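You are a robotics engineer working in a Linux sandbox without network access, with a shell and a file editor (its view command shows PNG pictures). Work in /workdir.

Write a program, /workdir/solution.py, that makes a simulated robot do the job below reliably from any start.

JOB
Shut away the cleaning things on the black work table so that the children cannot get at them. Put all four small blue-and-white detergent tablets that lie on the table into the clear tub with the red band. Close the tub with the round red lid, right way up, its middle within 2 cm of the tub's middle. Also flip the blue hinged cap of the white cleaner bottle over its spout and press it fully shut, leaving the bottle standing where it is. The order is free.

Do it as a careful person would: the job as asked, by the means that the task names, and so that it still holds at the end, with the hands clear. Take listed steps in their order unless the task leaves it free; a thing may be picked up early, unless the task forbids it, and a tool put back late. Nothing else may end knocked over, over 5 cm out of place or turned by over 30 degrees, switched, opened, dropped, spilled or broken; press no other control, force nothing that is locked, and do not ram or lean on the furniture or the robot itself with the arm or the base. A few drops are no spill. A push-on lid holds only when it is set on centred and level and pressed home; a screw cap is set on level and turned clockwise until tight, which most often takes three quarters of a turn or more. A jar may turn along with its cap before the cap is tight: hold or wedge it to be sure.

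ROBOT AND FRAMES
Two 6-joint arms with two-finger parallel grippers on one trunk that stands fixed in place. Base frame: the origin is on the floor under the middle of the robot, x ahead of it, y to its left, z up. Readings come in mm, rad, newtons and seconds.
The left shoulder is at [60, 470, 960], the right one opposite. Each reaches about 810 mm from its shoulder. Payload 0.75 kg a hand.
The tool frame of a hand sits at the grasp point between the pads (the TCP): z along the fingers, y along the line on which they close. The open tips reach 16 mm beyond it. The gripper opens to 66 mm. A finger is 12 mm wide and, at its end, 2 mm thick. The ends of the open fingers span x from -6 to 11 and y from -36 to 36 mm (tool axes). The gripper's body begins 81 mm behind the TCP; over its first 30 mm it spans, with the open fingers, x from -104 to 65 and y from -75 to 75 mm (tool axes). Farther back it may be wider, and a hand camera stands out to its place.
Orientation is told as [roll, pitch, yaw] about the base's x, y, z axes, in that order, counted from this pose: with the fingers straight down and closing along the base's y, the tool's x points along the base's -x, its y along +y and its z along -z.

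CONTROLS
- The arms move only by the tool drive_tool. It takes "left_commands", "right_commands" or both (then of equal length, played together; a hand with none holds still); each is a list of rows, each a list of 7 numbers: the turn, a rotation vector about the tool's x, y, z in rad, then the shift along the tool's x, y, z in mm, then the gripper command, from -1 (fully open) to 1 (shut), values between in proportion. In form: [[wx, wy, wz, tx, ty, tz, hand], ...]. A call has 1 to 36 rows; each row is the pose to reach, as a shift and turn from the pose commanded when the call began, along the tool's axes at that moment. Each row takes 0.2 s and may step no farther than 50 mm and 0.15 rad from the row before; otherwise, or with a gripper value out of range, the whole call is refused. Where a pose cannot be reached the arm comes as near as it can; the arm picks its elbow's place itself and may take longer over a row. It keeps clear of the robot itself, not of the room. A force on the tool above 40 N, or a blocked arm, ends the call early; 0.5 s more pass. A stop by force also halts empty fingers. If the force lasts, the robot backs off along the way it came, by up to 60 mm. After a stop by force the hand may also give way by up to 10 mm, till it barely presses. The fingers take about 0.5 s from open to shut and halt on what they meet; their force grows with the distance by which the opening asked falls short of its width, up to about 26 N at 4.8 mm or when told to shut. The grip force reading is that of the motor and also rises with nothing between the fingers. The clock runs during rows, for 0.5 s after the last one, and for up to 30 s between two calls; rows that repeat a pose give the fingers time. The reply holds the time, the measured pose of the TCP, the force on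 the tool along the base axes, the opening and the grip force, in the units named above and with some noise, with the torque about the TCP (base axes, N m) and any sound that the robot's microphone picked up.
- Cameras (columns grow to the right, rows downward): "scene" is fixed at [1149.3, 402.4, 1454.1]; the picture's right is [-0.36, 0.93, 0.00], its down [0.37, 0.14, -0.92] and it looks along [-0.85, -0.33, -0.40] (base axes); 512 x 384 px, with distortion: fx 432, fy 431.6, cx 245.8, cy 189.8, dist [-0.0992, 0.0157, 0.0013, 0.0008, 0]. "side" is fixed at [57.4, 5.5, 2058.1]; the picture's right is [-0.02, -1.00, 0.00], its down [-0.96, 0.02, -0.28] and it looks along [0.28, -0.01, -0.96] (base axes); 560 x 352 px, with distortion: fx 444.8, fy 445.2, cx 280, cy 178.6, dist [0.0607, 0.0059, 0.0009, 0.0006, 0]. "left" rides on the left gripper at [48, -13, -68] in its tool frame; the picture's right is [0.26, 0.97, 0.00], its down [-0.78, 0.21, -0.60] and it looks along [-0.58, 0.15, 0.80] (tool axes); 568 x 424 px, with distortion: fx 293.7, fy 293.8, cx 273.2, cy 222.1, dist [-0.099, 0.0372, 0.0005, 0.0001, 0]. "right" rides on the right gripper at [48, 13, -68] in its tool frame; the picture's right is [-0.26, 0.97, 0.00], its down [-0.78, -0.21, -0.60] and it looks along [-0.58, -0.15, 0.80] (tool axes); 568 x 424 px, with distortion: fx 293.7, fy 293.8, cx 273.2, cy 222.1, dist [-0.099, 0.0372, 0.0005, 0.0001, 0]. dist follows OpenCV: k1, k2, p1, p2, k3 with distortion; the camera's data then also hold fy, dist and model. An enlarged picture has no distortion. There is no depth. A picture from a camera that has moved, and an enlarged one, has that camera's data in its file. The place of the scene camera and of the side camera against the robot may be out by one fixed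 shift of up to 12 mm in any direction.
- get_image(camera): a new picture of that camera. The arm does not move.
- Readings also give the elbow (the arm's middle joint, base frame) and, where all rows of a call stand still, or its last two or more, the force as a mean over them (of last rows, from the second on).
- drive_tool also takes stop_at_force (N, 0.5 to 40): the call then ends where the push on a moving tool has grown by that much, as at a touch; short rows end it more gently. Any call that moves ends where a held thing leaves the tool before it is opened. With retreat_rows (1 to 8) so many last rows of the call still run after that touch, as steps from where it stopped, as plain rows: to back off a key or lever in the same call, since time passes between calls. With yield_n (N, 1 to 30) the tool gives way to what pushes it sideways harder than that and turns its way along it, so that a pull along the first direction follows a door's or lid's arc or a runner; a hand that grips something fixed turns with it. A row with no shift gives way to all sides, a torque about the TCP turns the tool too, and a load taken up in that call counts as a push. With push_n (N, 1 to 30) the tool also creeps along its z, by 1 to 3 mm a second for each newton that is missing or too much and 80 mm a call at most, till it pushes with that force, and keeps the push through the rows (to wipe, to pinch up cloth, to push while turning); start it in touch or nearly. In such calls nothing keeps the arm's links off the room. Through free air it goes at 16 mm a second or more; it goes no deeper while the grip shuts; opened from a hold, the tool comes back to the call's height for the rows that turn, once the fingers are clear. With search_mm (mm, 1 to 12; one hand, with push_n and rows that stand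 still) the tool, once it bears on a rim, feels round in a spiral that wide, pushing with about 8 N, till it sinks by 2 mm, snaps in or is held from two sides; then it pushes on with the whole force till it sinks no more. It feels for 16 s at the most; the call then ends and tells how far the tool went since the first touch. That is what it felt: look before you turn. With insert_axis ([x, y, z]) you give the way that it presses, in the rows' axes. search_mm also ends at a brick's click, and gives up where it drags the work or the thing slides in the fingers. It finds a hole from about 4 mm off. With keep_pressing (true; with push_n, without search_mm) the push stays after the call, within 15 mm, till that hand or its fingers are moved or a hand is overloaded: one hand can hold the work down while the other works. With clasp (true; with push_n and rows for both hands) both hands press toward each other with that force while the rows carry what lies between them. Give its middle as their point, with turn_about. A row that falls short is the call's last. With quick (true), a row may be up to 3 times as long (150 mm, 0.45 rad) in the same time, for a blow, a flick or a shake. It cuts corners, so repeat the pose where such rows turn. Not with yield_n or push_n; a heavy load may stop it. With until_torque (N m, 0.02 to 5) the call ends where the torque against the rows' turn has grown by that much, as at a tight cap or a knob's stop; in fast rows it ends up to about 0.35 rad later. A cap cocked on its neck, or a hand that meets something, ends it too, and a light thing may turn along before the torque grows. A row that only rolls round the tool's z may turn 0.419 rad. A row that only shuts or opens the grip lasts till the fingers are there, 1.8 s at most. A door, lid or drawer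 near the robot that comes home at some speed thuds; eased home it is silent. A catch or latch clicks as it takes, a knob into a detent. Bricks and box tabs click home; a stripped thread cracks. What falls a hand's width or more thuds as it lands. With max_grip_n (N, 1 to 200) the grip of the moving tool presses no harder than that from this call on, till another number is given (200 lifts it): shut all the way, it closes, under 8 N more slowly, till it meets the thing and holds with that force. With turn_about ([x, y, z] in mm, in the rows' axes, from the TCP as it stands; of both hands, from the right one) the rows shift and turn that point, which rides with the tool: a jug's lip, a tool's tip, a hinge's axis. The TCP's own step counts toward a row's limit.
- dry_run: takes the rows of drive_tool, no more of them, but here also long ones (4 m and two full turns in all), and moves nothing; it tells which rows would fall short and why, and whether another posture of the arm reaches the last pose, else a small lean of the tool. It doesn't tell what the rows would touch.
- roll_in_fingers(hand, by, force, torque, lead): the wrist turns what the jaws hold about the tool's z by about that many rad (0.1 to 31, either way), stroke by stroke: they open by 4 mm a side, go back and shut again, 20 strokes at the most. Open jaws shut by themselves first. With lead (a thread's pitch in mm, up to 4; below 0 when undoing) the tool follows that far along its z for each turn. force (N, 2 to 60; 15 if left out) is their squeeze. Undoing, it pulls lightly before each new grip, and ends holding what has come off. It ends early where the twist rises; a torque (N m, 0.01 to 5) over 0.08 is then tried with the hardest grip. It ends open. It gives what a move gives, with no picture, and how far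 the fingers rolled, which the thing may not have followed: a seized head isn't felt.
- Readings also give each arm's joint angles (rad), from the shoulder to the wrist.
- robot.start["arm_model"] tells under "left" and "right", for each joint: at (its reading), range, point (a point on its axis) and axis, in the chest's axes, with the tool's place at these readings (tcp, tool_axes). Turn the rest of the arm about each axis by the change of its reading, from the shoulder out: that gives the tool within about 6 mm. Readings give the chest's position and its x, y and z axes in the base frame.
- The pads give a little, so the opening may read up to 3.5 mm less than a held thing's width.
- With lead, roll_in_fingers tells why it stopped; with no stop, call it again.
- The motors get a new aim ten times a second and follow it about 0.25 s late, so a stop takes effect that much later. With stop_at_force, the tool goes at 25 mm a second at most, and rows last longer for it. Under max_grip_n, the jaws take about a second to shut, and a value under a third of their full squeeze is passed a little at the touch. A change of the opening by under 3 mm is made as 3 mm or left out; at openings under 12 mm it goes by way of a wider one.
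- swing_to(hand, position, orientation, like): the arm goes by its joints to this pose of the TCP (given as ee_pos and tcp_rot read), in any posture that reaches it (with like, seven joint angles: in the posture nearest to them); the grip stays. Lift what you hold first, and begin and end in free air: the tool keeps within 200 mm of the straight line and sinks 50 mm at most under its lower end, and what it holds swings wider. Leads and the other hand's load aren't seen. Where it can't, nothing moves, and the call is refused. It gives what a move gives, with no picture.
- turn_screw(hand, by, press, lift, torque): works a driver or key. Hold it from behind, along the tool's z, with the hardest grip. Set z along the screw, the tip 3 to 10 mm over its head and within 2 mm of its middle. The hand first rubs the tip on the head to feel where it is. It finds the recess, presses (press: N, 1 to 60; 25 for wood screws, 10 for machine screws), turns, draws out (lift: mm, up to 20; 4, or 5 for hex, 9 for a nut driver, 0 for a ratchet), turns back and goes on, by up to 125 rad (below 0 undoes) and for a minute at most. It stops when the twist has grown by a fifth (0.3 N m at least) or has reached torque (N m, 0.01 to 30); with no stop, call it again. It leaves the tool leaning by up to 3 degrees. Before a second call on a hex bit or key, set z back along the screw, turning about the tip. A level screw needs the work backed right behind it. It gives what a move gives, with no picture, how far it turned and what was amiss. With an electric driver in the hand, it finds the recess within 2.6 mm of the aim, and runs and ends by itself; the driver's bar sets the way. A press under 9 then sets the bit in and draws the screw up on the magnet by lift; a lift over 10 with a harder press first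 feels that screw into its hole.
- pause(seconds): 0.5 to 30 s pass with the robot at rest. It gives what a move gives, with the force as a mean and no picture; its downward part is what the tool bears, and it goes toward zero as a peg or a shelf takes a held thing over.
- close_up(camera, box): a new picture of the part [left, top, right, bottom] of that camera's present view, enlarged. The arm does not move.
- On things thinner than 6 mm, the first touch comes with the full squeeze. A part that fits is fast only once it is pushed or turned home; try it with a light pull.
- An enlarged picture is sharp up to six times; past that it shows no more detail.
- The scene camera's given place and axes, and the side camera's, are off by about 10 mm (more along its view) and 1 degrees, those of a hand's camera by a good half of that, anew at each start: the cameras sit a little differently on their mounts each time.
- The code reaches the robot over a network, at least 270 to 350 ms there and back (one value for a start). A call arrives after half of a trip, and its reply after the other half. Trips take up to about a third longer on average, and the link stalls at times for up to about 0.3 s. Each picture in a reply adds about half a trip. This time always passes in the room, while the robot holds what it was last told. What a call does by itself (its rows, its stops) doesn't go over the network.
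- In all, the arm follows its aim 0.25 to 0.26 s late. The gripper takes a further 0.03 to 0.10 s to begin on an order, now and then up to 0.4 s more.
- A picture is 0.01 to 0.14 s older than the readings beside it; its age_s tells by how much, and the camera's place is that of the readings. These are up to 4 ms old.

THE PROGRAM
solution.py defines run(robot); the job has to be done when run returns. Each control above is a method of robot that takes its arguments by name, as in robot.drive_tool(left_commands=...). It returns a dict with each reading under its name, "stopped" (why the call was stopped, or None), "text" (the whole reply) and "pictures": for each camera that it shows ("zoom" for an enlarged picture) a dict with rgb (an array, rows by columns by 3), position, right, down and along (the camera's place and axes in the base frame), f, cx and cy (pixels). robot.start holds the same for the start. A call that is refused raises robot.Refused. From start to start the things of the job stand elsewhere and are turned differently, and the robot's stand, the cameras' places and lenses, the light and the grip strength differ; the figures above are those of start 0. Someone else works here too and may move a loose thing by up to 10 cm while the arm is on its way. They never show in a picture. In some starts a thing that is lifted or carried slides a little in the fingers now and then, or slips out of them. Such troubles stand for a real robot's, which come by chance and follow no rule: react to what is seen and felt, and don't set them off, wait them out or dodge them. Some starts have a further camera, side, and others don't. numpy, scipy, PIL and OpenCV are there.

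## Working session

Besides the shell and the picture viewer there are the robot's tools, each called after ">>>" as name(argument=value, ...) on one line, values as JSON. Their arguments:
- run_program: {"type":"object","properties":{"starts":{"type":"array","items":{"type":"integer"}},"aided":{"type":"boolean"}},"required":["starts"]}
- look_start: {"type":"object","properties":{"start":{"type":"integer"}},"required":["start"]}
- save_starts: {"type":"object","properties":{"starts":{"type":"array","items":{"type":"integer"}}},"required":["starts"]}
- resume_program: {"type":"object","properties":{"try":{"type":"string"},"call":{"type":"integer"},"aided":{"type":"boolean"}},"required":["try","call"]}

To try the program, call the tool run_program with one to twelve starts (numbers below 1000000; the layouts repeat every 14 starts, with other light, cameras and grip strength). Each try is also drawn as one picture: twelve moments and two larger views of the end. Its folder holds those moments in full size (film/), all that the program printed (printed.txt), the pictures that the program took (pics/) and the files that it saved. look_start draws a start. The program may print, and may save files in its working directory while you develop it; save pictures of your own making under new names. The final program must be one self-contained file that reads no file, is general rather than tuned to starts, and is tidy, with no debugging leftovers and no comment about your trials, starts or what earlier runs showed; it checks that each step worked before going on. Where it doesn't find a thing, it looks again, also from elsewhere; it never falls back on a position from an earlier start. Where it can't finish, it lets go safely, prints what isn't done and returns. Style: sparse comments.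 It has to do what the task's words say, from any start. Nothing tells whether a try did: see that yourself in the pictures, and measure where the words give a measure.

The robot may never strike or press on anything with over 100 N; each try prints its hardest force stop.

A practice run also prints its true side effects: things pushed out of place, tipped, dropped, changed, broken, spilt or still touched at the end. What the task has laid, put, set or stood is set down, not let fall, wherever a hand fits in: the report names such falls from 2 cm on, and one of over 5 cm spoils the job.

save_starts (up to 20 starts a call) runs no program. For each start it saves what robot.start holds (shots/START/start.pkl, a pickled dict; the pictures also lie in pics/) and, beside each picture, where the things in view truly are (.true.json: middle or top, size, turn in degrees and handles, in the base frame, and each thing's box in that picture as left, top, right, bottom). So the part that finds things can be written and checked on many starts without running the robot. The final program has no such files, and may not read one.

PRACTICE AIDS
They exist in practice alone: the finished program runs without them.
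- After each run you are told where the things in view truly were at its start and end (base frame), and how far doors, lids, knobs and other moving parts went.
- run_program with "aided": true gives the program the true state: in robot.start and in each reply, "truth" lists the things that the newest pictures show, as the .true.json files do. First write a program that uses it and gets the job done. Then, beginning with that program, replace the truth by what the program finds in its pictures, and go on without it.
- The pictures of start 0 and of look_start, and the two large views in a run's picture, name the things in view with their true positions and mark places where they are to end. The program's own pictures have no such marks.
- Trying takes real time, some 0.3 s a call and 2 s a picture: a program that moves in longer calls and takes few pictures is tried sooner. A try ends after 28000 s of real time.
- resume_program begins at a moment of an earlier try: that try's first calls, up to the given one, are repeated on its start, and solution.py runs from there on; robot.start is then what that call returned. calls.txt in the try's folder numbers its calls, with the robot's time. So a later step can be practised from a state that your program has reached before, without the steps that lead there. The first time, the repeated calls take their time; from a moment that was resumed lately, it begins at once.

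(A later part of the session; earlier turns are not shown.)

```bash
cd /workdir; cat src/d_plan.py src/e_cap.py
```

```text
# ---------------------------------------------------------------- keeping clear

STAND_TOP, TABLET_COUNT = 845.0, 4
DRAWN_IN = np.array([0.0, -0.3, 1.25, 0.0, 1.95, 0.0])
SIGHT = np.array([0.03, -0.3, 0.953])


def upright(arm, q):
    """Whether the posture keeps away from the singular ones."""
    wrist = arm.chain(q)[0][1]
    return np.hypot(wrist[0], wrist[1]) > 130 and abs(q[4]) > 0.3 and abs(q[3]) < 2.7


def box_points(low, high, step):
    """Points on the faces of a box."""
    axes = [np.linspace(a, b, int(np.ceil((b - a) / step)) + 1) for a, b in zip(low, high)]
    grid = np.stack(np.meshgrid(*axes), -1).reshape(-1, 3)
    return grid[((grid == low) | (grid == high)).any(1)]


def finger_points():
    levels = []
    for z in (16, 10, 3, -5, -13, -21, -28, -35, -43, -50, -58):
        low, high = ([np.interp(-z, -corners[:, 2], corners[:, k]) for k in (0, 1)]
                     for corners in (FINGER[0::4], FINGER[3::4]))
        levels += [(x, y, z) for x in np.linspace(low[0], high[0], 3) for y in (low[1], high[1])]
    return np.array(levels)


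FINGER_POINTS = finger_points()
BODY_POINTS = np.vstack([box_points((-21, -75, -100), (21, 75, -72), 15),
                         box_points((-108, -26, -137), (-55, 26, -94), 18),
                         box_points((28, -32, -100), (68, 32, -62), 16)])


def hand_points(opening):
    finger = FINGER_POINTS + [0, opening / 2, 0]
    return np.vstack([finger, finger * [1, -1, 1], BODY_POINTS])


class Block:
    """An upright prism over a rectangle grown by a radius, or just its wall."""

    def __init__(self, foot, height, radius, half=(0, 0), yaw=0.0, wall=None):
        self.foot, self.top, self.radius, self.half, self.wall = foot, foot[2] + height, radius, half, wall
        self.axes = rot_z(yaw)[:, :2]

    def beside(self, points):
        outside = np.maximum(np.abs((points - self.foot) @ self.axes) - self.half, 0)
        distance = np.hypot(outside[..., 0], outside[..., 1]) - self.radius
        return distance if self.wall is None else np.abs(distance) - self.wall


class Patch:
    """An upright prism over the marked cells of a map."""

    def __init__(self, top, grid, marked):
        self.top, self.origin, self.step = top, grid[0, 0, :2], grid[1, 0, 0] - grid[0, 0, 0]
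        self.distance = np.pad(ndimage.distance_transform_edt(~marked) * self.step, 1, constant_values=1e3)

    def beside(self, points):
        cell = np.rint((points[..., :2] - self.origin) / self.step).astype(int) + 1
        return self.distance[tuple(np.moveaxis(np.clip(cell, 0, np.subtract(self.distance.shape, 1)), -1, 0))]


def tablet_block(tablet):
    return Block(tablet.foot, tablet.size[2], 0, tablet.size[:2] / 2, tablet.yaw)


def clearance(obstacles, points, radii=0.0):
    """The least gap between the points (last but one axis) and the obstacles."""
    gaps = [(np.maximum(thing.beside(points), points[..., 2] - thing.top) - radii).min(-1) for thing in obstacles]
    return np.min(gaps, axis=0)


def lift_needed(obstacles, points, margin):
    """How far the points (last but one axis) must be raised to keep the margin."""
    return np.max([np.where(thing.beside(points) < margin, thing.top + margin - points[..., 2], -np.inf).max(-1)
                   for thing in obstacles], axis=0)


def arm_spheres(arm, q):
    """A coarse shape of the whole arm: middles and radii. The first ten are the links."""
    (elbow, wrist, tcp), axes = arm.skeleton(q)
    side = arm.opening / 2
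    hand = [(0, 45, -86), (0, -45, -86), (-80, 0, -115), (50, 0, -80), (0, side + 12, -42), (0, -side - 12, -42),
            (0, side + 4, -4), (0, -side - 4, -4)]
    middles = np.vstack([np.linspace(elbow, wrist, 7), tcp + np.outer((-180, -155, -130), axes[:, 2]),
                         tcp + hand @ axes.T, np.linspace(arm.shoulder, elbow, 5)])
    return middles, np.repeat([38, 38, 44, 34, 33, 20, 48], [10, 2, 1, 1, 2, 2, 5])


class Workplace:
    """Both arms and all that is known about the table."""

    AREA = np.array([150.0, -500.0]), np.array([780.0, 620.0])

    def __init__(self, robot):
        self.arms = self.left, self.right = Arm(robot, "left"), Arm(robot, "right")
        self.left.other, self.right.other = self.right, self.left
        self.level = self.edge = self.inward = self.tub = self.lid = self.cap = None
        self.tablets, self.packed, self.clutter, self.snapped = [], [], [], False

    def put_back(self, arm):
        """Set what the arm holds down where it was taken from."""
        hold = arm.held
        if hold:
            with contextlib.suppress(Failure):
                self.park(arm.other)
                arm.follow(self.route(arm, hold.way_down[0]) or hold.way_down[:1])
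                arm.follow(hold.way_down, free=False, step=10.0)
            arm.release(hold.jaws)
            arm.back_out(hold.way_out)

    def rest(self):
        for arm in self.arms:
            self.put_back(arm)
        for arm in self.arms:
            self.park(arm)

    def tour(self):
        """Pictures of the whole table from both hands."""
        self.rest()
        views = []
        for arm in self.arms:
            arm.set_grip(FULL_OPEN)
            for q in SURVEY:
                if not arm.follow([q], rest=2):
                    raise Failure("the %s arm was stopped while looking round" % arm.side)
                views.append(arm.look())
            arm.follow([PARKED])
        return views

    def look_round(self):
        """Find all things afresh; the first time, also calibrate the arms and find the table."""
        views = self.tour()
        first = self.level is None
        if first:
            points = calibrate(self.arms, views)
            self.level, points = level_table(self.arms, views, points)
            self.edge, self.inward = find_edge(views, points, self.level)
        self.lid = find_lid(views, self.AREA, self.level)
        if self.lid is None:
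            self.lid = find_lid(views, self.AREA, self.level + TUB_HEIGHT, 3)
        tub = find_tub(views, self.AREA, self.level)
        if tub is None and self.lid is not None and self.lid[2] > self.level + 1:
            tub = find_again(views, tub_solid, "white", self.lid - TUB_HEIGHT * UP, 0.15, radius=64)
        if tub is not None:
            self.shift_tub(tub)
        cap = find_bottle(views, self.AREA, self.level)
        if cap is not None and (self.cap is None or flat_dist(cap.top, self.cap.top) > 8):
            self.cap = cap if self.cap is None or self.cap.swing > FLAP_DOWN else self.cap._replace(top=cap.top)
        self.tablets = find_tablets(views, self.AREA, self.level)[:TABLET_COUNT - len(self.packed)]
        known = [block for blocks in self.things().values() for block in blocks]
        self.clutter = []
        for top, grid, solid in find_clutter(views, ((150, -700), (900, 800)), self.level):
            solid = solid & (self.inset(grid) > 10)
            for block in known:
                solid &= block.beside(grid) > 12 + 0.4 * (block.top - self.level)
            if solid.any():
                self.clutter.append(Patch(top, grid, solid))

    def shift_tub(self, foot):
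        self.packed = [tablet._replace(foot=tablet.foot + foot - self.tub) for tablet in self.packed]
        self.tub = foot

    def check_tub(self, arm):
        """Measure the tub's place again from above it; returns the picture and how far the place was off."""
        before, views = self.tub, [arm.look()]
        foot = find_again(views, tub_solid, "white", before, 0.55)
        if foot is None:
            views = self.look_at(arm, before + 40 * UP, 260, ignore=("tub",), size=70)
            foot = find_again(views, tub_solid, "white", before, 0.55)
        if foot is None:
            raise Failure("the tub is not where it was")
        self.shift_tub(foot)
        return views[0], flat_dist(foot, before)

    def inset(self, spots):
        """How far in from the table's near edge."""
        return (spots - self.edge) @ self.inward

    def things(self, without=None):
        things = {"tablets": [tablet_block(tablet) for tablet in self.tablets if tablet is not without]}
        if self.tub is not None:
            things["tub"] = [Block(self.tub, TUB_HEIGHT, TUB_RIM)]
        if self.lid is not None:
            things["lid"] = [Block(self.lid, 20, LID_RADIUS)]
        if self.cap is not None:
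            foot = np.r_[self.cap.top[:2], self.level]
            things["bottle"] = [Block(foot, CAP_HEIGHT - 25, 23, (0, 18), self.cap.yaw)]
            reach, rise = (18, 45) if self.cap.swing > FLAP_DOWN else (0, 25)
            things["cap"] = [Block(foot + reach * heading(self.cap.yaw), CAP_HEIGHT + rise, 24, (reach, 0), self.cap.yaw)]
        return things

    def inside(self):
        """The tub's wall and what lies in it."""
        return [Block(self.tub, TUB_HEIGHT, TUB_RIM - 1.5, wall=3), Block(self.tub, 30, TUB_FOOT + 3, wall=5),
                *map(tablet_block, self.packed)]

    def obstacles(self, *left_out, without=None):
        things = self.things(without)
        things["table"] = [Block(self.edge + 1000 * self.inward, 0, 0, (1000, 2000), azimuth(self.inward))]
        things["stand"] = [Block(np.zeros(3), STAND_TOP, 1e4), Block(np.zeros(3), 2000, 50)]
        things["clutter"] = self.clutter
        return [block for name, blocks in things.items() if name not in left_out for block in blocks]

    def gap(self, arm, q, obstacles, opening=None):
        """The least gap between the arm, with its load, and the obstacles or the other arm."""
        tcp, axes = arm.pose(q)
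        hand = hand_points(arm.opening if opening is None else opening)
        hand = tcp + np.vstack([hand, arm.load]) @ axes.T
        (mine, radii), (theirs, their_radii) = arm_spheres(arm, q), arm_spheres(arm.other, arm.other.q)
        apart = np.linalg.norm(mine[:, None] - theirs, axis=2) - radii[:, None] - their_radii
        base = Block(arm.shoulder, 40, 60)
        return min(clearance([*obstacles, base], np.vstack([mine[:10], hand]), np.r_[radii[:10], np.zeros(len(hand))]),
                   apart.min())

    def route(self, arm, goal, margin=22):
        """Joint waypoints to the goal, by way of drawn-in postures if need be; or None."""
        obstacles, start = self.obstacles(), arm.q
        need = min(margin, *(self.gap(arm, q, obstacles) - 1 for q in (start, goal)))

        def free(a, b):
            steps = np.linspace(a, b, int(np.abs((b - a) * [3, 3, 2, 1, 1.2, 0.6]).max() / 0.1) + 2)
            return all(self.gap(arm, q, obstacles) > need for q in steps[1:])

        def drawn_in(q, share):
            return q + share * (DRAWN_IN - q) * [0, 1, 1, 0, 1, 0]

        shares = (0, 0.12, 0.25, 0.45, 0.7, 1)
        outs = [s for s in shares if free(start, drawn_in(start, s))]
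        ins = [s for s in shares if free(drawn_in(goal, s), goal)]
        for a, b in sorted(itertools.product(outs, ins), key=lambda pair: sum(pair) + max(pair)):
            if free(drawn_in(start, a), drawn_in(goal, b)):
                return [drawn_in(start, a)] * (a > 0) + [drawn_in(goal, b)] * (b > 0) + [goal]
        return None

    def move(self, arm, goal):
        route = self.route(arm, goal)
        if route is None:
            raise Failure("the %s arm has no free way" % arm.side)
        if not arm.follow(route, rest=1):
            raise Failure("the %s arm was stopped on its way" % arm.side)

    def park(self, arm):
        if np.abs(arm.q - PARKED).max() > 0.1:
            arm.follow(self.route(arm, PARKED) or [arm.q + (DRAWN_IN - arm.q) * [0, 1, 1, 0, 1, 0], PARKED])

    def viewpoints(self, arm, target, distance, screens, size):
        """Postures that look at the target: the joints, the line of sight and what it lacks."""
        tcp, axes = arm.pose()
        eye, frame = arm.camera(arm.q)
        lens, sight = (eye - tcp) @ axes - TIP, axes.T @ frame @ SIGHT
        spheres, radii = arm_spheres(arm.other, arm.other.q)
        shares = np.linspace(0.2, 1, 20)
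        cone = size * (1 - shares) + 10
        for turn, tilt, roll in itertools.product(range(-75, 76, 25), range(0, 106, 15), range(-165, 180, 30)):
            axes = hand_rot(azimuth(target - arm.shoulder) + turn * DEG, tilt * DEG, roll * DEG)
            ray = axes @ sight
            for stretch in (1, 1.3, 1.6):
                q = arm.solve(target - stretch * distance * ray - axes @ lens, axes, slack=2)
                if q is not None and upright(arm, q):
                    line = target - np.outer(shares * stretch * distance, ray)
                    beside = np.linalg.norm(line[:, None] - spheres, axis=2) - radii - cone[:, None]
                    hidden = max(0, -min(clearance(screens, line, cone), beside.min())) / size
                    yield q, ray, 5 * hidden + 4 * (stretch - 1)

    def look_at(self, arm, target, distance, directions=(-UP,), ignore=(), size=20):
        """One picture of the target per direction, seen along it as nearly and as freely as the arm can."""
        if not arm.held:
            arm.set_grip(FULL_OPEN)
        screens = self.obstacles("table", "clutter", "tablets", *ignore)
        options, obstacles = list(self.viewpoints(arm, target, distance, screens, size)), self.obstacles()
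        views, rays = [], []
        for direction in directions:
            def cost(option):
                q, ray, lack = option
                return (0.25 * np.abs(q - arm.q).sum() + 3 * np.linalg.norm(ray - direction / np.linalg.norm(direction))
                        + sum(3 * max(0, 0.4 - np.linalg.norm(ray - used)) / 0.4 for used in rays) + lack)

            for q, ray, _ in sorted(options, key=cost):
                if self.gap(arm, q, obstacles) > 25 and self.route(arm, q):
                    self.move(arm, q)
                    views.append(arm.look())
                    rays.append(ray)
                    break
        if not views:
            raise Failure("the %s arm has no place to look from" % arm.side)
        return views
# ---------------------------------------------------------------- the cleaner's cap

STIFFNESS = np.array([160.0, 160.0, 160.0, 55.0, 55.0, 55.0]) * 1000


def nose_points():
    """The surface of the shut fingers near their end, counted from the point between the tips."""
    end, root = FINGER[:4], FINGER[4:8]
    rims = [corners[[1, 3, 3, 1]] * [[1, 1, 1], [1, 1, 1], [1, -1, 1], [1, -1, 1]] for corners in (end, root)]
    rims = [np.linspace(rim, np.roll(rim, 1, axis=0), 8).reshape(-1, 3) for rim in rims]
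    return np.linspace(*rims, 35).reshape(-1, 3) - TIP


NOSE = nose_points()


def flap_touch(cap, swing, axes, beyond=6.0):
    """Where the shut fingertips are when they just touch the flap's outer face."""
    face, frame = flap_frame(cap, swing)
    local = NOSE @ axes.T @ frame - [beyond, 0, 0]
    depth = local[np.hypot(local[:, 0], local[:, 1]) < CAP_RADIUS, 2].min()
    return face + frame @ [-beyond, 0, -depth]


def plan_flip(work, last=14 * DEG):
    """An arm and its joint path that carries the flap over with the side of the fingers."""
    cap, obstacles = work.cap, work.obstacles("cap")
    swings = np.linspace(cap.swing, last, int((cap.swing - last) / (7 * DEG)) + 2)
    for turn, roll, arm in itertools.product(range(100, 45, -10), (0, 30, -30, 150, -150, 90, -90), work.arms):
        az = cap.yaw + turn * DEG * np.sign(cap.top[1] - arm.shoulder[1])
        frames = [hand_rot(az, np.interp(swing / DEG, (20, 120), (70, 95)) * DEG, roll * DEG) for swing in swings]
        poses = [(flap_touch(cap, swing, axes), axes) for swing, axes in zip(swings, frames)]
        (first, axes), (final, end) = poses[0], poses[-1]
        first = first + 9 * flap_frame(cap, cap.swing)[1][:, 2]
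        start = arm.solve(first - 75 * axes[:, 2], axes)
        path = arm.trace(start, [(first, axes), *poses, (final + 45 * UP - 25 * end[:, 2], end)], 6.0)
        if path and all(work.gap(arm, q, obstacles, 0) > 6 for q in path[::3]):
            return arm, path
    raise Failure("no arm can get under the flap")


def plan_press(work, beyond=7.0):
    """An arm and its joint path down onto the flap, with the fingers as upright as can be."""
    cap, obstacles = work.cap, work.obstacles("cap")
    for tilt, roll, arm in itertools.product(range(15, 66, 5), (90, -90, 0), work.arms):
        axes = hand_rot(azimuth(cap.top - arm.shoulder), tilt * DEG, roll * DEG)
        touch = flap_touch(cap, 0.0, axes, beyond)
        path = arm.trace(arm.solve(touch + 45 * UP, axes), [(touch + 10 * UP, axes), (touch, axes)], 5.0)
        if path and all(work.gap(arm, q, obstacles, 0) > 6 for q in path[::3]):
            return arm, path
    raise Failure("no arm can get on top of the flap")


def yielding(arm, q, force):
    """How far the joints give way under a force on the fingertips."""
    slopes = np.array([arm.tip(q + 1e-4 * unit) - arm.tip(q) for unit in np.eye(6)]) * 1e4
    return slopes @ force / STIFFNESS


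def measure_cap(work, arm):
    side = np.sign(work.cap.top[1] - arm.shoulder[1])
    middle = work.cap.top + 10 * (1 - np.cos(work.cap.swing)) * heading(work.cap.yaw)
    directions = np.array([(1, 0.3 * side, -0.5), (0, side, -0.2)])
    views = work.look_at(arm, middle, 185, directions, ignore=("cap", "bottle"))
    cap = fit_cap(views, work.cap)
    if cap is None:
        raise Failure("the cap is not where it was")
    work.cap = cap
    NOTE("cap", cap.top, cap.yaw / DEG, cap.swing / DEG, [round(d[1], 2) for d in DEBUG[-5:]])


def check_cap(work, arm):
    """Make sure that the bottle has stayed, as far as the hand's camera shows it."""
    cap, view = work.cap, arm.look()
    fits = [fit_outline([view], lambda *top: cap_solid(cap._replace(top=np.array(top))), cap.top, colour,
                        (9, 6, 4, 2), np.array([20, 20, 3])) for colour in ("blue", "dark")]
    top, support, seen = max(fits, key=lambda fit: fit[1])
    NOTE("ready", top - cap.top, support, seen)
    if seen > 0.5 and (support < 0.35 or flat_dist(top, cap.top) > 7):
        raise Failure("the bottle is not where it was")


def ready_at_cap(work, arm, q):
    work.park(arm.other)
    arm.set_grip(0, max_grip_n=200)
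    work.move(arm, q)
    arm.settle()
    check_cap(work, arm)


def flip_flap(work):
    arm, path = plan_flip(work)
    ready_at_cap(work, arm, path[0])
    try:
        arm.approach(path[:11], 5)
        check_cap(work, arm)
        if not arm.follow(path[11:], free=False):
            raise Failure("the flap did not go over")
    except Failure:
        arm.back_out(path)
        raise
    work.cap = work.cap._replace(swing=0.0)
    return arm


def press_flap(work):
    """Press the flap harder and harder until it clicks, keeping the fingertips from wandering."""
    arm, path = plan_press(work)
    ready_at_cap(work, arm, path[0])
    clicks, touch, axes, wander = arm.clicks, arm.tip(path[-1]), arm.pose(path[-1])[1], np.zeros(3)
    arm.follow(path[1:3])
    arm.settle(1.0)
    arm.follow(path[3:], free=False)
    for force in (2, 4, 6, 8, 10, 13, 16, 20, 24):
        off = arm.tip() - touch
        NOTE("  press", force, off, arm.force, arm.clicks)
        wander += 0.6 * off * [1, 1, 0]
        q = arm.solve(touch - wander, axes, slack=0.2)
        if arm.clicks > clicks or np.linalg.norm(off) > 9 or q is None:
            break
        if not arm.follow([q + yielding(arm, q, -force * UP)], free=False, retries=0):
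            arm.follow([q], free=False, step=10.0)
    arm.back_out(path)
    work.snapped |= arm.clicks > clicks
    return arm


def shut_cap(work):
    if work.cap is None:
        raise Failure("the cleaner was not found")
    measure_cap(work, min(work.arms, key=lambda arm: flat_dist(work.cap.top, arm.shoulder)))
    if work.cap.swing > FLAP_DOWN:
        measure_cap(work, flip_flap(work))
    if work.cap.swing > FLAP_DOWN:
        raise Failure("the flap is still up")
    measure_cap(work, press_flap(work))
    if work.cap.swing > (12 if work.snapped else 2.5) * DEG:
        raise Failure("the cap has not snapped shut")
```

```bash
cd /workdir; cat src/f_tablets.py src/g_lid.py src/h_job.py
```

```text
# ---------------------------------------------------------------- the tablets

TABLET_GRIP, CARRY_HEIGHT = 12.0, 108.0

Grasp = namedtuple("Grasp", "cost path jaws width load")


def packer(work):
    return min(work.arms, key=lambda arm: flat_dist(work.tub, arm.shoulder))


def ways_down(arm, tip, axes, height):
    """Joint paths from this height to the tip: along the fingers, and more steeply."""
    for share in (1, 0.5, 0):
        way = share * axes[:, 2] - (1 - share) * UP
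        start = tip + way * (height - tip[2]) / way[2]
        path = arm.trace(arm.solve(start, axes, slack=0.6), [(tip, axes)], 7.0, 0.5)
        if path and upright(arm, path[0]):
            yield path


def plan_grasp(work, arm, tablet):
    """The cheapest Grasp of the tablet, or None."""
    obstacles = work.obstacles("table", without=tablet)
    slant = np.clip((flat_dist(work.tub, packer(work).shoulder) - 560) / 3.3, 0, 25)
    options = []
    for quarter, pitch, skew, lean in itertools.product(range(4), range(-45, 46, 5), (0, -15, 15), (0, -8, 8)):
        size = tablet.size[[quarter % 2, 1 - quarter % 2, 2]]
        frame = rot_z(tablet.yaw + (90 * quarter + skew) * DEG) @ rot_exp([lean * DEG, 0, 0])
        axes = frame @ rot_y(np.pi - pitch * DEG)
        jaws = size[1] + 18 + abs(skew) / 2
        tip = tablet.foot + UP * max(4 - ((hand_points(jaws) - TIP) @ axes[2]).min(), size[2] / 2 - 3)
        q = arm.solve(tip, axes)
        if q is None or not upright(arm, q) or tip[2] > tablet.foot[2] + size[2] - 6:
            continue
        load = (box_points(-size / 2, size / 2, 9) @ frame.T + tablet.foot + size[2] / 2 * UP - tip) @ axes + TIP
        load[:, 1] -= load[:, 1].mean()
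        cost = (0.7 * size[1] + 0.005 * (pitch ** 2 + (pitch + slant) ** 2) + 0.4 * abs(skew) + 1.2 * abs(lean)
                + 1.5 * np.abs(q - arm.q).max() + 1.5 * max(0, 18 - work.gap(arm, q, obstacles, jaws)))
        options.append((cost, tip, axes, jaws, size[1], load))
    for cost, tip, axes, jaws, width, load in sorted(options, key=lambda option: option[0])[:150]:
        for path in ways_down(arm, tip, axes, work.level + CARRY_HEIGHT):
            if all(work.gap(arm, q, obstacles, jaws) > 5 for q in path[::-2]):
                return Grasp(cost, path, jaws, width, load)
    return None


def plan_set_down(work, arm, jaws, spots, costs, supports, obstacles):
    """The best way to let the load down on one of the spots: how far short of it that ends, and the path."""
    shape = np.vstack([hand_points(jaws), arm.load]) - TIP
    options = []
    for turn, tilt, roll in itertools.product(range(-180, 180, 20), range(0, 41, 5), range(-180, 180, 30)):
        if tilt == 0 and turn != 0:
            continue
        axes = hand_rot(azimuth(spots.mean(0) - arm.shoulder) + turn * DEG, tilt * DEG, roll * DEG)
        points, middle = shape @ axes.T, axes @ (arm.load.mean(0) - TIP)
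        tips = spots - middle * [1, 1, 0] + (2 - points[:, 2].min()) * UP
        near = np.linalg.norm(tips - (HAND + TIP[2]) * axes[:, 2] - arm.shoulder, axis=1) < UPPER_ARM[2] + FOREARM + 6
        if not near.any():
            continue
        tips = tips[near]
        if supports:
            low = points[points[:, 2] < TUB_HEIGHT + 10]
            tips += np.maximum(lift_needed(supports, tips[:, None] + low, 4), 0)[:, None] * UP
        falls = tips[:, 2] + middle[2] - spots[near, 2] - TABLET[2] / 2
        options += [(fall + cost + 0.08 * tilt, fall, tip, axes) for fall, cost, tip in zip(falls, costs[near], tips)]
    for _, fall, tip, axes in sorted(options, key=lambda option: option[0]):
        q = arm.solve(tip, axes, slack=0.6)
        if q is None or not upright(arm, q) or work.gap(arm, q, obstacles, jaws) < 10:
            continue
        for path in ways_down(arm, tip, axes, work.level + CARRY_HEIGHT):
            if all(work.gap(arm, q, obstacles, jaws) > 8 and
                   (not supports or work.gap(arm, q, supports, jaws) > 2.5) for q in path):
                return fall, path
    return np.inf, None


def plan_packing(work, arm, jaws):
    """Into the tub: onto its floor, or else squarely onto another tablet."""
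    spots = level_grid(area_round(work.tub, 42), work.level + TUB_FLOOR, 6.0).reshape(-1, 3)
    spots = spots[flat_dist(spots, work.tub) < 42]
    for tablet in work.packed:
        core = tablet_block(tablet._replace(size=tablet.size - [20, 14, 0]))
        spots[:, 2] = np.where(core.beside(spots) <= 0, np.maximum(core.top, spots[:, 2]), spots[:, 2])
    costs = 0.025 * (spots[:, 2] - work.level - TUB_FLOOR) ** 2 - 0.12 * flat_dist(spots, work.tub)
    return plan_set_down(work, arm, jaws, spots, costs, work.inside(), work.obstacles("tub", "table"))


def plan_relay(work, arm, jaws):
    """Onto a free spot of the table that both arms reach."""
    spots = level_grid(work.AREA, work.level, 20.0).reshape(-1, 3)
    room = np.minimum(clearance(work.obstacles("table"), spots[:, None]), work.inset(spots) + 15)
    costs = 0.1 * np.maximum(*(flat_dist(spots, one.shoulder) for one in work.arms)) + np.maximum(65 - room, 0)
    best = np.argsort(costs)[:20]
    return plan_set_down(work, arm, jaws, spots[best], costs[best], [], work.obstacles("table"))


def pick_tablet(work):
    """Take up the handiest tablet; returns the arm that holds it."""
    options = [(grasp.cost + 25 * (arm is not packer(work)), arm, index, grasp)
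               for arm in work.arms for index, tablet in enumerate(work.tablets)
               for grasp in [plan_grasp(work, arm, tablet)] if grasp]
    if not options:
        raise Failure("no tablet is within reach")
    _, arm, index, grasp = min(options, key=lambda option: option[0])
    work.park(arm.other)
    arm.set_grip(grasp.jaws)
    work.move(arm, grasp.path[0])
    tablet = fit_tablet([arm.look()], *work.tablets[index][:2])
    if tablet.quality < 0.7:
        raise Failure("a tablet is not where it was")
    work.tablets[index] = tablet
    grasp = plan_grasp(work, arm, tablet)
    if grasp is None:
        raise Failure("a tablet is out of reach")
    arm.set_grip(grasp.jaws)
    work.move(arm, grasp.path[0])
    try:
        arm.approach(grasp.path)
        arm.settle()
        arm.set_grip(0, max_grip_n=TABLET_GRIP)
        if abs(arm.opening - grasp.width) > 4.5:
            arm.release(grasp.jaws)
            raise Failure("the fingers missed a tablet")
        arm.held, arm.load = Hold("tablet", grasp.jaws, grasp.path, grasp.path), grasp.load
        del work.tablets[index]
    finally:
        arm.back_out(grasp.path)
    NOTE("picked", arm.side, tablet.foot, round(grasp.cost), arm.opening)
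    return arm


def set_down(arm, path, jaws):
    """Lower the held tablet along the path and let go; returns how it lies."""
    try:
        arm.approach(path, 4)
        tcp, axes = arm.pose()
        load = tcp + arm.load @ axes.T
        arm.release(jaws)
    finally:
        arm.back_out(path)
    yaw = azimuth(np.linalg.eigh(np.cov(load[:, :2].T))[1][:, 1])
    return Tablet(load.mean(0) - TABLET[2] / 2 * UP, yaw, TABLET, 1.0)


def deliver_tablet(work, arm):
    """Put the held tablet into the tub, or down where the other arm can take it."""
    jaws = arm.opening + 8
    fall, path = plan_packing(work, arm, jaws)
    if fall > 15 and arm is not packer(work):
        path = plan_relay(work, arm, jaws)[1]
        if path is None:
            raise Failure("there is no free spot to pass a tablet over")
        work.move(arm, path[0])
        tablet = set_down(arm, path, jaws)
        work.tablets.append(tablet._replace(foot=np.r_[tablet.foot[:2], work.level]))
        work.park(arm)
        NOTE("relay", tablet.foot)
        return
    for _ in range(3):
        if path is None:
            raise Failure("the tub is out of reach")
        work.move(arm, path[0])
        if work.check_tub(arm)[1] < 1.5 and np.abs(arm.q - path[0]).max() < 0.1:
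            break
        fall, path = plan_packing(work, arm, jaws)
    else:
        raise Failure("the tub's place is not certain")
    tablet = set_down(arm, path, jaws)
    below = [block.top for block in map(tablet_block, work.packed) if block.beside(tablet.foot) < 2]
    work.packed.append(tablet._replace(foot=np.r_[tablet.foot[:2], max(below, default=work.level + TUB_FLOOR)]))
    found = find_packed(work.check_tub(arm)[0], work.tub, work.packed if below else work.packed[:-1])
    work.packed[-1] = min(found, key=lambda seen: flat_dist(seen.foot, tablet.foot), default=work.packed[-1])
    NOTE("packed", round(fall), tablet.foot - work.tub, work.packed[-1].foot - work.tub, len(found))


def pack_tablets(work):
    if work.tub is None:
        raise Failure("the tub was not found")
    for _ in range(3 * TABLET_COUNT):
        if work.tablets:
            deliver_tablet(work, pick_tablet(work))
    if len(work.packed) < TABLET_COUNT:
        work.packed += find_packed(work.check_tub(packer(work))[0], work.tub, work.packed)
    if len(work.packed) < TABLET_COUNT:
        raise Failure("a tablet was not found")
# ---------------------------------------------------------------- the lid

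LID_INSET, LID_BITE, LID_JAWS, LID_HOVER, LID_DROOP = 40.0, 11.0, 36.0, 30.0, 12.0


def lid_grip(lid, az):
    """The fingertips' pose on the rim of a lid that lies at this place."""
    return lid + np.mean(LID_FLANGE) * UP - (LID_RADIUS - LID_BITE) * heading(az), hand_rot(az, 86 * DEG, np.pi / 2)


def is_clear(work, arm, path, obstacles, jaws, margin):
    return bool(path) and all(upright(arm, q) and work.gap(arm, q, obstacles, jaws) > margin for q in path[::-2])


def plan_pinch(work, arm, lid):
    """The joint path that brings the level jaws round the rim where it overhangs the table, or None."""
    obstacles = work.obstacles("lid")
    for turn in (15, 22, 8, 0, 30, -10):
        az = azimuth(work.inward) + turn * DEG
        bite, axes = lid_grip(lid, az)
        ready = bite - 35 * heading(az)
        path = arm.trace(arm.solve(ready + 110 * UP, axes), [(ready, axes), (bite, axes)], 6.0)
        if is_clear(work, arm, path, obstacles, LID_JAWS, 8):
            return path
    return None


def plan_push(work, arm, goal):
    """The joint path that slides the lid to the goal with the open fingertips, or None."""
    way, obstacles = (goal - work.lid) / np.linalg.norm(goal - work.lid), work.obstacles("lid", "table")
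    start, end = work.lid - 102 * way + 8 * UP, goal - 82 * way + 8 * UP
    for turn, tilt in itertools.product((np.pi, 0), (0, 10, 20, 30, -10, -20, -30)):
        axes = hand_rot(azimuth(-way), tilt * DEG, turn)
        stops = start, end, end - 10 * way, end - 10 * way + 70 * UP
        path = arm.trace(arm.solve(start + 70 * UP, axes), [(stop, axes) for stop in stops])
        if is_clear(work, arm, path, obstacles, FULL_OPEN, 4):
            return path
    return None


def plan_slide(work, arm):
    """A place at the table's edge where the lid can be gripped, and the path that pushes it there."""
    along, obstacles = np.cross(UP, work.inward), work.obstacles("lid", "table")
    straight = work.lid - (work.inset(work.lid) - LID_INSET) * work.inward
    for shift in sorted(range(-150, 151, 15), key=lambda shift: abs(shift) + 2 * abs(straight[1] + shift - 290)):
        goal = straight + shift * along
        lane = np.linspace(work.lid, goal, 8)[1:] + 5 * UP
        room = min(LID_RADIUS + 5, clearance(obstacles, lane[:1]))
        if abs(shift) < 1.3 * (work.inset(work.lid) - LID_INSET) and clearance(obstacles, lane) >= room:
            path = plan_pinch(work, arm, goal) and plan_push(work, arm, goal)
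            if path:
                return goal, path
    raise Failure("the lid cannot be slid to the table's edge")


def held_lid(arm, q):
    """The middle of the underside of the held lid."""
    tcp, axes = arm.pose(q)
    return tcp + axes @ arm.load.mean(0) - (np.mean(LID_FLANGE) + LID_DROOP) * UP


def plan_carry(work, arm):
    """Joint paths of the held lid: to a place beside the tub, and from there down onto it."""
    for az, side in itertools.product(range(15, -46, -10), (35, 70, 0)):
        axes = lid_grip(work.tub, az * DEG)[1]
        over = (work.tub + (TUB_HEIGHT + LID_HOVER + LID_DROOP + np.mean(LID_FLANGE)) * UP
                - axes @ (arm.load.mean(0) - TIP))
        there = arm.trace(arm.aim, [(over - 100 * heading((az - side) * DEG), axes)], 12.0)
        onto = there and arm.trace(there[-1], [(over, axes), (over - (LID_HOVER + 3) * UP, axes)], 6.0)
        if (is_clear(work, arm, there, work.obstacles("lid"), LID_JAWS, 4)
                and is_clear(work, arm, onto, work.obstacles("lid", "tub", "table"), LID_JAWS, 4)):
            return there, onto
    raise Failure("the lid has no free way to the tub")


def check_lid(work, arm, tolerance):
    """Make sure that the lid has stayed, as far as the hand's camera shows it."""
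    foot, support, seen = fit_round([arm.look()], lid_solid, "red", work.lid, 3 * (work.lid[2] > work.level + 1) + 0.1)
    NOTE("check lid", foot - work.lid, support, seen)
    if seen > 0.2 and (support < 0.3 or flat_dist(foot, work.lid) > tolerance):
        raise Failure("the lid is not where it was")


def push_lid(work, arm, goal, path):
    work.park(arm.other)
    arm.set_grip(FULL_OPEN)
    work.move(arm, path[0])
    check_lid(work, arm, 7)
    if not (arm.follow(path[1:5]) and arm.follow(path[5:10]) and arm.follow(path[10:], free=False)):
        arm.back_out(path)
        raise Failure("the lid did not slide")
    work.lid = goal


def slide_lid(work, arm):
    """Slide the lid until it overhangs the table's edge."""
    push_lid(work, arm, *plan_slide(work, arm))
    measure_lid(work, arm, 0.1)


def lift_lid(work, arm):
    path = plan_pinch(work, arm, work.lid)
    work.park(arm.other)
    arm.set_grip(LID_JAWS)
    work.move(arm, path[0])
    try:
        arm.approach(path[:-5], 6)
        arm.settle()
        check_lid(work, arm, 30)
        arm.approach(path[-6:])
        arm.settle()
        arm.set_grip(0, max_grip_n=200)
        if not 8 < arm.opening < 18:
            arm.release(LID_JAWS)
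            raise Failure("the fingers missed the lid")
    except Failure:
        arm.back_out(path)
        raise
    (tcp, axes), tip = arm.pose(arm.aim), arm.tip(arm.aim)
    lift = arm.trace(arm.aim, [(tip + rise * UP + shift * work.inward, axes)
                               for rise, shift in ((20, 0), (30, 30), (115, 30))], 6.0, 0.2) or path[-1:]
    arm.held, arm.load, work.lid = Hold("lid", LID_JAWS, lift[::-1], path), (lid_solid(work.lid) - tcp) @ axes, None
    if not arm.follow(lift):
        raise Failure("the lid did not come up")


def measure_lid(work, arm, play):
    """Measure the lid's place again, from above."""
    views = work.look_at(arm, work.lid + 10 * UP, 260, [-UP] * (1 + (play > 1)), ignore=("lid", "tub"), size=80)
    work.lid = find_again(views, lid_solid, "red", work.lid, 0.45, play)
    if work.lid is None:
        raise Failure("the lid is not where it was")


def lay_lid(work, arm):
    """Carry the lid to the tub, see how it hangs in the fingers, and set it down."""
    arm.approach(plan_carry(work, arm)[0])
    work.lid = held_lid(arm, arm.q)
    measure_lid(work, arm.other, 4)
    arm.load = arm.load + (work.lid - held_lid(arm, arm.q)) @ arm.pose()[1]
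    work.park(arm.other)
    for _ in range(3):
        before, foot = work.tub, find_again([arm.look()], tub_solid, "white", work.tub, 0.4)
        if foot is None:
            raise Failure("the tub is not where it was")
        work.shift_tub(foot)
        there, onto = plan_carry(work, arm)
        if flat_dist(foot, before) < 10:
            break
        arm.approach(there)
    if not (arm.follow(there[1:] + onto[1:-6]) and arm.follow(onto[-6:-4]) and arm.follow(onto[-4:], free=False)):
        raise Failure("the lid did not come down on the tub")
    arm.release(LID_JAWS)
    work.lid = work.tub + TUB_HEIGHT * UP
    arm.glide(arm.tip(arm.aim) - 45 * arm.pose(arm.aim)[1][:, 2] * [1, 1, 0], step=6)
    arm.glide(arm.tip(arm.aim) + 60 * UP)


def lid_offset(work, arm):
    """Measure how far the lid on the tub is from its middle."""
    work.park(arm.other)
    directions = heading(azimuth(work.tub - arm.shoulder) + np.array([0.5, -0.5])) - 0.4 * UP
    views = work.look_at(arm, work.tub + 35 * UP, 230, directions, ignore=("lid", "tub"), size=70)
    foot = find_again(views, tub_solid, "white", work.tub, 0.25)
    if foot is None:
        raise Failure("the tub is not where it was")
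    work.shift_tub(foot)
    measure_lid(work, arm, 4)
    NOTE("closed", work.lid - work.tub)
    return flat_dist(work.lid, work.tub)


def centre_lid(work):
    """Nudge the lid on the tub toward its middle."""
    goal = work.tub + TUB_HEIGHT * UP
    for arm in work.arms:
        path = plan_push(work, arm, goal)
        if path:
            return push_lid(work, arm, goal, path)
    raise Failure("the lid is not on the middle of the tub")


def close_tub(work):
    arm = work.left
    if work.tub is None or work.lid is None:
        raise Failure("the tub or its lid was not found")
    for _ in range(6):
        if work.lid[2] > work.level + 1:
            if lid_offset(work, arm) < 14:
                return
            centre_lid(work)
        elif work.inset(work.lid) < LID_INSET + 12 and plan_pinch(work, arm, work.lid):
            lift_lid(work, arm)
            lay_lid(work, arm)
        else:
            slide_lid(work, arm)
    raise Failure("the lid is not on the tub")
# ---------------------------------------------------------------- the job

STEPS = ((shut_cap, "the cleaner's cap is not shut"), (pack_tablets, "not all tablets are in the tub"),
         (close_tub, "the tub is not closed"))
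TRIES = 6


def run(robot):
    work, fresh, undone = Workplace(robot), False, []
    for step, complaint in STEPS:
        for _ in range(TRIES):
            try:
                if not fresh:
                    work.look_round()
                fresh = True
                step(work)
                break
            except (Failure, robot.Refused) as trouble:
                print("Setback: %s." % trouble)
                fresh = False
        else:
            undone.append(complaint)
    work.rest()
    print("Not done: %s." % "; ".join(undone) if undone else "Done.")
```

```bash
cd /workdir; for k in 42 43 44 45 46 47 48 49 50 51 52 53; do echo "== $k"; cat runs/023_start$k/notes.txt | grep -v '^  press' | cut -c1-150 | grep -E 'ready|check lid|again|closed|Setback' | awk '{printf "%s | ", $0} END {print ""}' | cut -c1-1500; done
```

```text
== 42
  56 ready [-1.1  2.   2.1] 0.81 1.85 |   59 ready [-0.7  0.3  0.7] 0.74 1.37 |   68 ready [ 0.3 -0.4  0.1] 0.65 1.35 |   98    again white [ 0.2 -0.6  0. ] 0.97 |  100    again white [-0.1 -0.1  0. ] 1.0 |  105    again white [ 0.2 -0.   0. ] 1.0 |  116    again white [-0.2  0.2  0. ] 1.0 |  121    again white [ 0.7 -0.3  0. ] 0.68 |  134    again white [-0.8  0.4  0. ] 1.0 |  139    again white [ 0.2 -0.1  0. ] 1.0 |  149    again white [0.1 0.3 0. ] 0.71 |  154    again white [ 0.1 -0.2  0. ] 0.88 |  157 check lid [-0.1  0.2 -0.9] 0.93 0.7 |  162    again red [3.2 2.9 0. ] 0.96 |  168 check lid [-20.7  -0.5  -0.1] 0.68 0.63 |  180    again red [1.2 0.7 0. ] 0.75 |  182    again white [-3.3  0.1  0. ] 0.92 |  193    again white [2.6 0.2 0. ] 0.5 |  197    again red [ 0.4 -4.   0. ] 0.94 |  197 closed [-2.2 -4.2 75. ] | 
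== 43
  52 ready [-1.3  1.7  1.5] 0.78 1.7 |   55 ready [-0.4  0.4  0.8] 0.69 1.08 |   65 ready [ 0.2 -0.4 -0.3] 0.61 1.32 |   91    again white [ 0.3 -0.   0. ] 0.89 |   96    again white [-0.1 -0.4  0. ] 0.93 |  107    again white [-0.3  0.1  0. ] 1.0 |  112    again white [0.2 0.4 0. ] 1.0 |  122    again white [0.2 0.1 0. ] 0.91 |  127    again white [0.7 0.7 0. ] 0.58 |  159    again white [-1.2 -0.6  0. ] 0.88 |  164    again white [ 0.6 -0.6  0. ] 0.91 |  168 check lid [-1.   1.7 -0.5] 1.0 0.68 |  173    again red [ 1.4 -3.6  0. ] 0.98 |  178 check lid [-8.9 -1.2 -1.1] 0.87 0.77 |  189    again red [-0.8 -1.2  0. ] 0.94 |  191    again white [-3.8  1.5  0. ] 0.85 |  202    again white [ 2.9 -0.4  0. ] 0.43 |  206    again red [ 0.6 -1.1  0. ] 0.97 |  206 closed [-2.3 -0.7 75. ] | 
== 44
  53 ready [-0.3 -0.3  0.2] 0.59 1.58 |   56 ready [-0.2 -0.8  1.3] 0.49 0.78 |   68 ready [ 0.   0.1 -0.5] 0.59 1.35 |   97    again white [0.7 0.4 0. ] 1.0 |  102    again white [ 0.1 -0.4  0. ] 1.0 |  113    again white [-1.  -0.1  0. ] 0.93 |  118    again white [ 0.1 -0.4  0. ] 0.93 |  128    again white [0.9 0.2 0. ] 1.0 |  133    again white [ 0.5 -0.1  0. ] 1.0 |  144    again white [-0.9  0.1  0. ] 0.88 |  149    again white [ 0.5 -0.2  0. ] 1.0 |  152 check lid [-1.2 -0.  -0.6] 0.92 0.67 |  157    again red [ 80.  -72.3   0. ] 0.81 |  159 check lid [ 0.2 -0.5 -0.9] 0.98 0.78 |  164    again red [-0.2 -0.2  0. ] 0.98 |  169 check lid [-11.1   8.7  -0.5] 0.84 0.63 |  180    again red [0.  0.6 0. ] 0.77 |  182    again white [-3.1  0.5  0. ] 0.94 |  193    again white [ 2.5 -0.7  0. ] 0.46 |  197    again red [ 1.6 -2.2  0. ] 0.93 |  197 closed [-0.8 -1.5 75. ] | 
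== 45
  53 ready [-0.9 -0.6 -1.1] 0.75 1.27 |   56 ready [0. 0. 0.] 0.0 0.4 |   67 ready [ 0.7  0.3 -0.9] 0.62 1.07 |   94    again white [-0.  -0.4  0. ] 1.0 |   99    again white [0.2 0.1 0. ] 1.0 |  111    again white [-0.4  0.2  0. ] 1.0 |  116    again white [ 0.4 -0.5  0. ] 1.0 |  126    again white [0.4 0.  0. ] 0.76 |  131    again white [-0.3  0.5  0. ] 0.93 |  141    again white [ 0.1 -0.1  0. ] 0.76 |  146    again white [-0.  0.  0.] 0.93 |  149 check lid [-0.3  0.6  0.2] 1.0 0.68 |  154    again red [4.3 3.4 0. ] 0.98 |  159 check lid [-11.1  -0.1  -1.2] 0.64 0.7 |  170    again red [0.7 0.7 0. ] 0.9 |  172    again white [-3.9  0.2  0. ] 0.89 |  183    again white [2.9 0.5 0. ] 0.46 |  187    again red [-0.3 -1.7  0. ] 0.85 |  187 closed [-3.2 -2.2 75. ] | 
== 46
  52 ready [-1.2  1.7  1.6] 0.76 1.87 |   55 ready [-1.5  0.4  0.7] 0.75 1.33 |   66 ready [ 0.8  0.2 -0.5] 0.62 1.37 |   93    again white [ 0.1 -0.9  0. ] 0.95 |   98    again white [ 0.5 -0.5  0. ] 1.0 |  108    again white [0.3 0.4 0. ] 1.0 |  113    again white [-0.  -0.1  0. ] 1.0 |  125    again white [-0.7 -0.2  0. ] 0.9 |  130    again white [-0.4 -0.   0. ] 1.0 |  140    again white [0.4 0.5 0. ] 1.0 |  145    again white [-0.2 -0.   0. ] 1.0 |  148 check lid [-0.6  0.5 -0.4] 1.0 0.63 |  153    again red [-0.1  0.1  0. ] 0.98 |  158 check lid [3.2 0.8 0.9] 0.82 0.73 |  168    again red [ 0.4 -0.5  0. ] 0.82 |  170    again white [-3.4  0.2  0. ] 0.9 |  181    again white [2.5 0.5 0. ] 0.44 |  185    again red [ 1.  -2.1  0. ] 0.97 |  185 closed [-1.5 -2.6 75. ] | 
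== 47
  54 ready [-0.9  3.   0.6] 0.65 1.68 |   57 ready [-0.7  0.5  0.6] 0.61 0.98 |   67 ready [ 0.3  0.7 -0.4] 0.61 1.18 |   91    again white [ 0.2 -0.3  0. ] 1.0 |   96    again white [ 0.1 -0.2  0. ] 1.0 |  107    again white [-0.2 -0.   0. ] 1.0 |  112    again white [-0.3 -0.4  0. ] 1.0 |  122    again white [0.5 0.2 0. ] 1.0 |  127    again white [-0.  -0.1  0. ] 1.0 |  141    again white [-0.3  0.3  0. ] 1.0 |  146    again white [0.5 0.  0. ] 1.0 |  149 check lid [-0.4  0.1 -0.5] 1.0 0.67 |  154    again red [ 4.4 -2.6  0. ] 0.99 |  159 check lid [-16.3   7.5  -1.1] 0.88 0.7 |  170    again red [-0.8 -0.5  0. ] 0.86 |  172    again white [-3.4  0.1  0. ] 0.92 |  183    again white [2.6 0.6 0. ] 0.41 |  187    again red [ 1.3 -2.6  0. ] 0.83 |  187 closed [-1.3 -3.1 75. ] | 
== 48
  56 ready [0.2 1.  0.3] 0.7 1.45 |   59 ready [-0.5 -0.   0.2] 0.38 0.53 |   71 ready [ 1.3  0.2 -0.1] 0.62 1.07 |   97    again white [ 1.6 -0.5  0. ] 0.93 |   99    again white [0.3 0.  0. ] 0.93 |  104    again white [ 0.5 -0.2  0. ] 0.91 |  116    again white [-1.5  0.2  0. ] 0.95 |  118    again white [ 1.1 -0.6  0. ] 1.0 |  123    again white [ 0.4 -0.2  0. ] 1.0 |  134    again white [-1.   0.9  0. ] 0.81 |  139    again white [0.1 0.1 0. ] 1.0 |  168    again white [-1.  0.  0.] 0.96 |  173    again white [0.1 0.1 0. ] 0.9 |  176 check lid [-1.1  1.6 -0.4] 1.0 0.7 |  181    again red [2.2 4.7 0. ] 0.99 |  186 check lid [-9.7  5.7 -1.7] 0.88 0.67 |  197    again red [1.8 2.  0. ] 0.75 |  199    again white [-4.2  0.8  0. ] 0.89 |  210    again white [ 2.7 -0.3  0. ] 0.39 |  214    again red [ 0.6 -3.4  0. ] 0.89 |  214 closed [-2.1 -3.2 75. ] | 
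== 49
  54 ready [-0.6 -5.1  1.3] 0.72 1.6 |   57 ready [-0.5 -3.5  0.9] 0.42 0.67 |   68 ready [ 0.1 -0.4 -0.4] 0.59 1.72 |   91    again white [ 0.9 -0.6  0. ] 0.96 |   96    again white [-0. -0.  0.] 0.94 |  106    again white [-0.6 -0.1  0. ] 0.86 |  111    again white [ 0.1 -0.2  0. ] 0.96 |  121    again white [0.3 0.1 0. ] 1.0 |  126    again white [ 0.2 -0.2  0. ] 1.0 |  136    again white [-0.4  0.6  0. ] 1.0 |  141    again white [0.1 0.  0. ] 1.0 |  144 check lid [-0.2  0.8 -0.3] 1.0 0.65 |  149    again red [3.3 3.7 0. ] 0.96 |  154 check lid [-24.2   0.    0.8] 0.67 0.7 |  164    again red [ 1.1 -0.2  0. ] 0.81 |  166    again white [-4.1 -0.1  0. ] 0.94 |  177    again white [3.4 0.1 0. ] 0.47 |  181    again red [-0.5 -1.5  0. ] 0.91 |  181 closed [-4.  -1.6 75. ] | 
== 50
  56 ready [-0.7  2.7  1. ] 0.76 1.58 |   59 ready [-0.5  0.5  0.5] 0.58 0.83 |   71 ready [-0.9  2.3 -0.1] 0.61 1.27 |   97    again white [-0.5 -0.6  0. ] 1.0 |  102    again white [0.2 0.2 0. ] 1.0 |  114    again white [-0.6 -0.   0. ] 1.0 |  119    again white [ 0.4 -0.1  0. ] 0.97 |  129    again white [0.3 0.3 0. ] 0.97 |  134    again white [-0.5  0.1  0. ] 0.95 |  144    again white [-0.4 -0.7  0. ] 0.96 |  149    again white [0.7 0.  0. ] 0.96 |  152 check lid [-0.4  0.5  0.1] 1.0 0.63 |  157    again red [5.3 1.6 0. ] 0.99 |  162 check lid [0.9 4.6 1.3] 0.79 0.78 |  172    again red [ 0.  -0.8  0. ] 0.88 |  174    again white [-3.3  0.2  0. ] 0.97 |  185    again white [3.2 0.2 0. ] 0.42 |  189    again red [ 0.6 -1.4  0. ] 0.99 |  189 closed [-2.5 -1.5 75. ] | 
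== 51
  54 ready [1.2 3.6 0.5] 0.84 1.48 |   57 ready [1.8 2.  0.2] 0.97 1.45 |   68 ready [ 1.5  0.9 -1.2] 0.59 1.32 |   89    again white [ 0.  -0.7  0. ] 1.0 |   94    again white [-0.1 -0.2  0. ] 1.0 |  105    again white [0.2 0.5 0. ] 1.0 |  110    again white [-0.5  0.7  0. ] 0.96 |  120    again white [-0.6  0.4  0. ] 1.0 |  125    again white [ 0.2 -0.4  0. ] 1.0 |  138    again white [-0.   0.4  0. ] 1.0 |  143    again white [ 0.1 -0.2  0. ] 1.0 |  147 check lid [-0.6  0.2 -0.4] 0.96 0.75 |  152    again red [2.3 1.9 0. ] 0.98 |  158 check lid [-12.9   6.3  -0.5] 0.87 0.63 |  169    again red [2.8 0.1 0. ] 0.71 |  171    again white [-2.9 -0.5  0. ] 0.94 |  182    again white [2.1 0.6 0. ] 0.51 |  186    again red [ 0.2 -2.8  0. ] 0.79 |  186 closed [-1.8 -3.4 75. ] | 
== 52
  54 ready [-0.5  1.9  1.6] 0.7 1.52 |   57 ready [-0.1 -0.4  0.5] 0.42 0.6 |   66 ready [ 0.5 -0.7 -0.5] 0.61 1.07 |   94    again white [-0.1  0.2  0. ] 1.0 |   99    again white [ 0.7 -1.2  0. ] 1.0 |  109    again white [ 0.  -0.6  0. ] 0.96 |  116    again white [0.4 0.6 0. ] 1.0 |  127    again white [-0.4  0.6  0. ] 1.0 |  132    again white [ 0.6 -0.6  0. ] 1.0 |  144    again white [ 0.3 -0.   0. ] 0.89 |  151    again white [ 0.1 -0.1  0. ] 1.0 |  154 check lid [-0.7  1.  -0.2] 0.9 0.67 |  159    again red [3.5 0.5 0. ] 0.91 |  165 check lid [-13.9   7.   -1.2] 0.89 0.63 |  175    again red [2.5 3.4 0. ] 0.73 |  177    again white [-3.8  0.4  0. ] 0.99 |  188    again white [ 2.5 -2.5  0. ] 0.51 |  192    again red [ 3.8 -2.9  0. ] 0.91 |  192 closed [ 1.3 -0.4 75. ] | 
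== 53
  55 ready [-1.1  2.3  0.8] 0.58 1.65 |   58 ready [-1.   0.5  0.5] 0.66 0.98 |   72 ready [ 0.1 -0.1 -0.1] 0.62 1.22 |   96    again white [-0.2 -0.9  0. ] 0.92 |  101    again white [ 0.2 -0.1  0. ] 0.96 |  112    again white [-0.2  0.3  0. ] 0.97 |  117    again white [-0.3 -0.1  0. ] 1.0 |  127    again white [0.7 0.2 0. ] 0.9 |  132    again white [ 0.1 -0.2  0. ] 1.0 |  144    again white [-0.4  0.1  0. ] 1.0 |  149    again white [ 0.3 -0.3  0. ] 1.0 |  152 check lid [-0.2 -0.2 -0.8] 1.0 0.63 |  157    again red [2.4 5.7 0. ] 0.99 |  162 check lid [-5.7  2.2 -0.3] 0.88 0.8 |  172    again red [-0.4  0.1  0. ] 0.94 |  174    again white [-3.6 -0.2  0. ] 0.88 |  185    again white [ 3.2 -0.2  0. ] 0.38 |  189    again red [ 1.4 -1.8  0. ] 1.0 |  189 closed [-1.9 -1.6 75. ] | 
```

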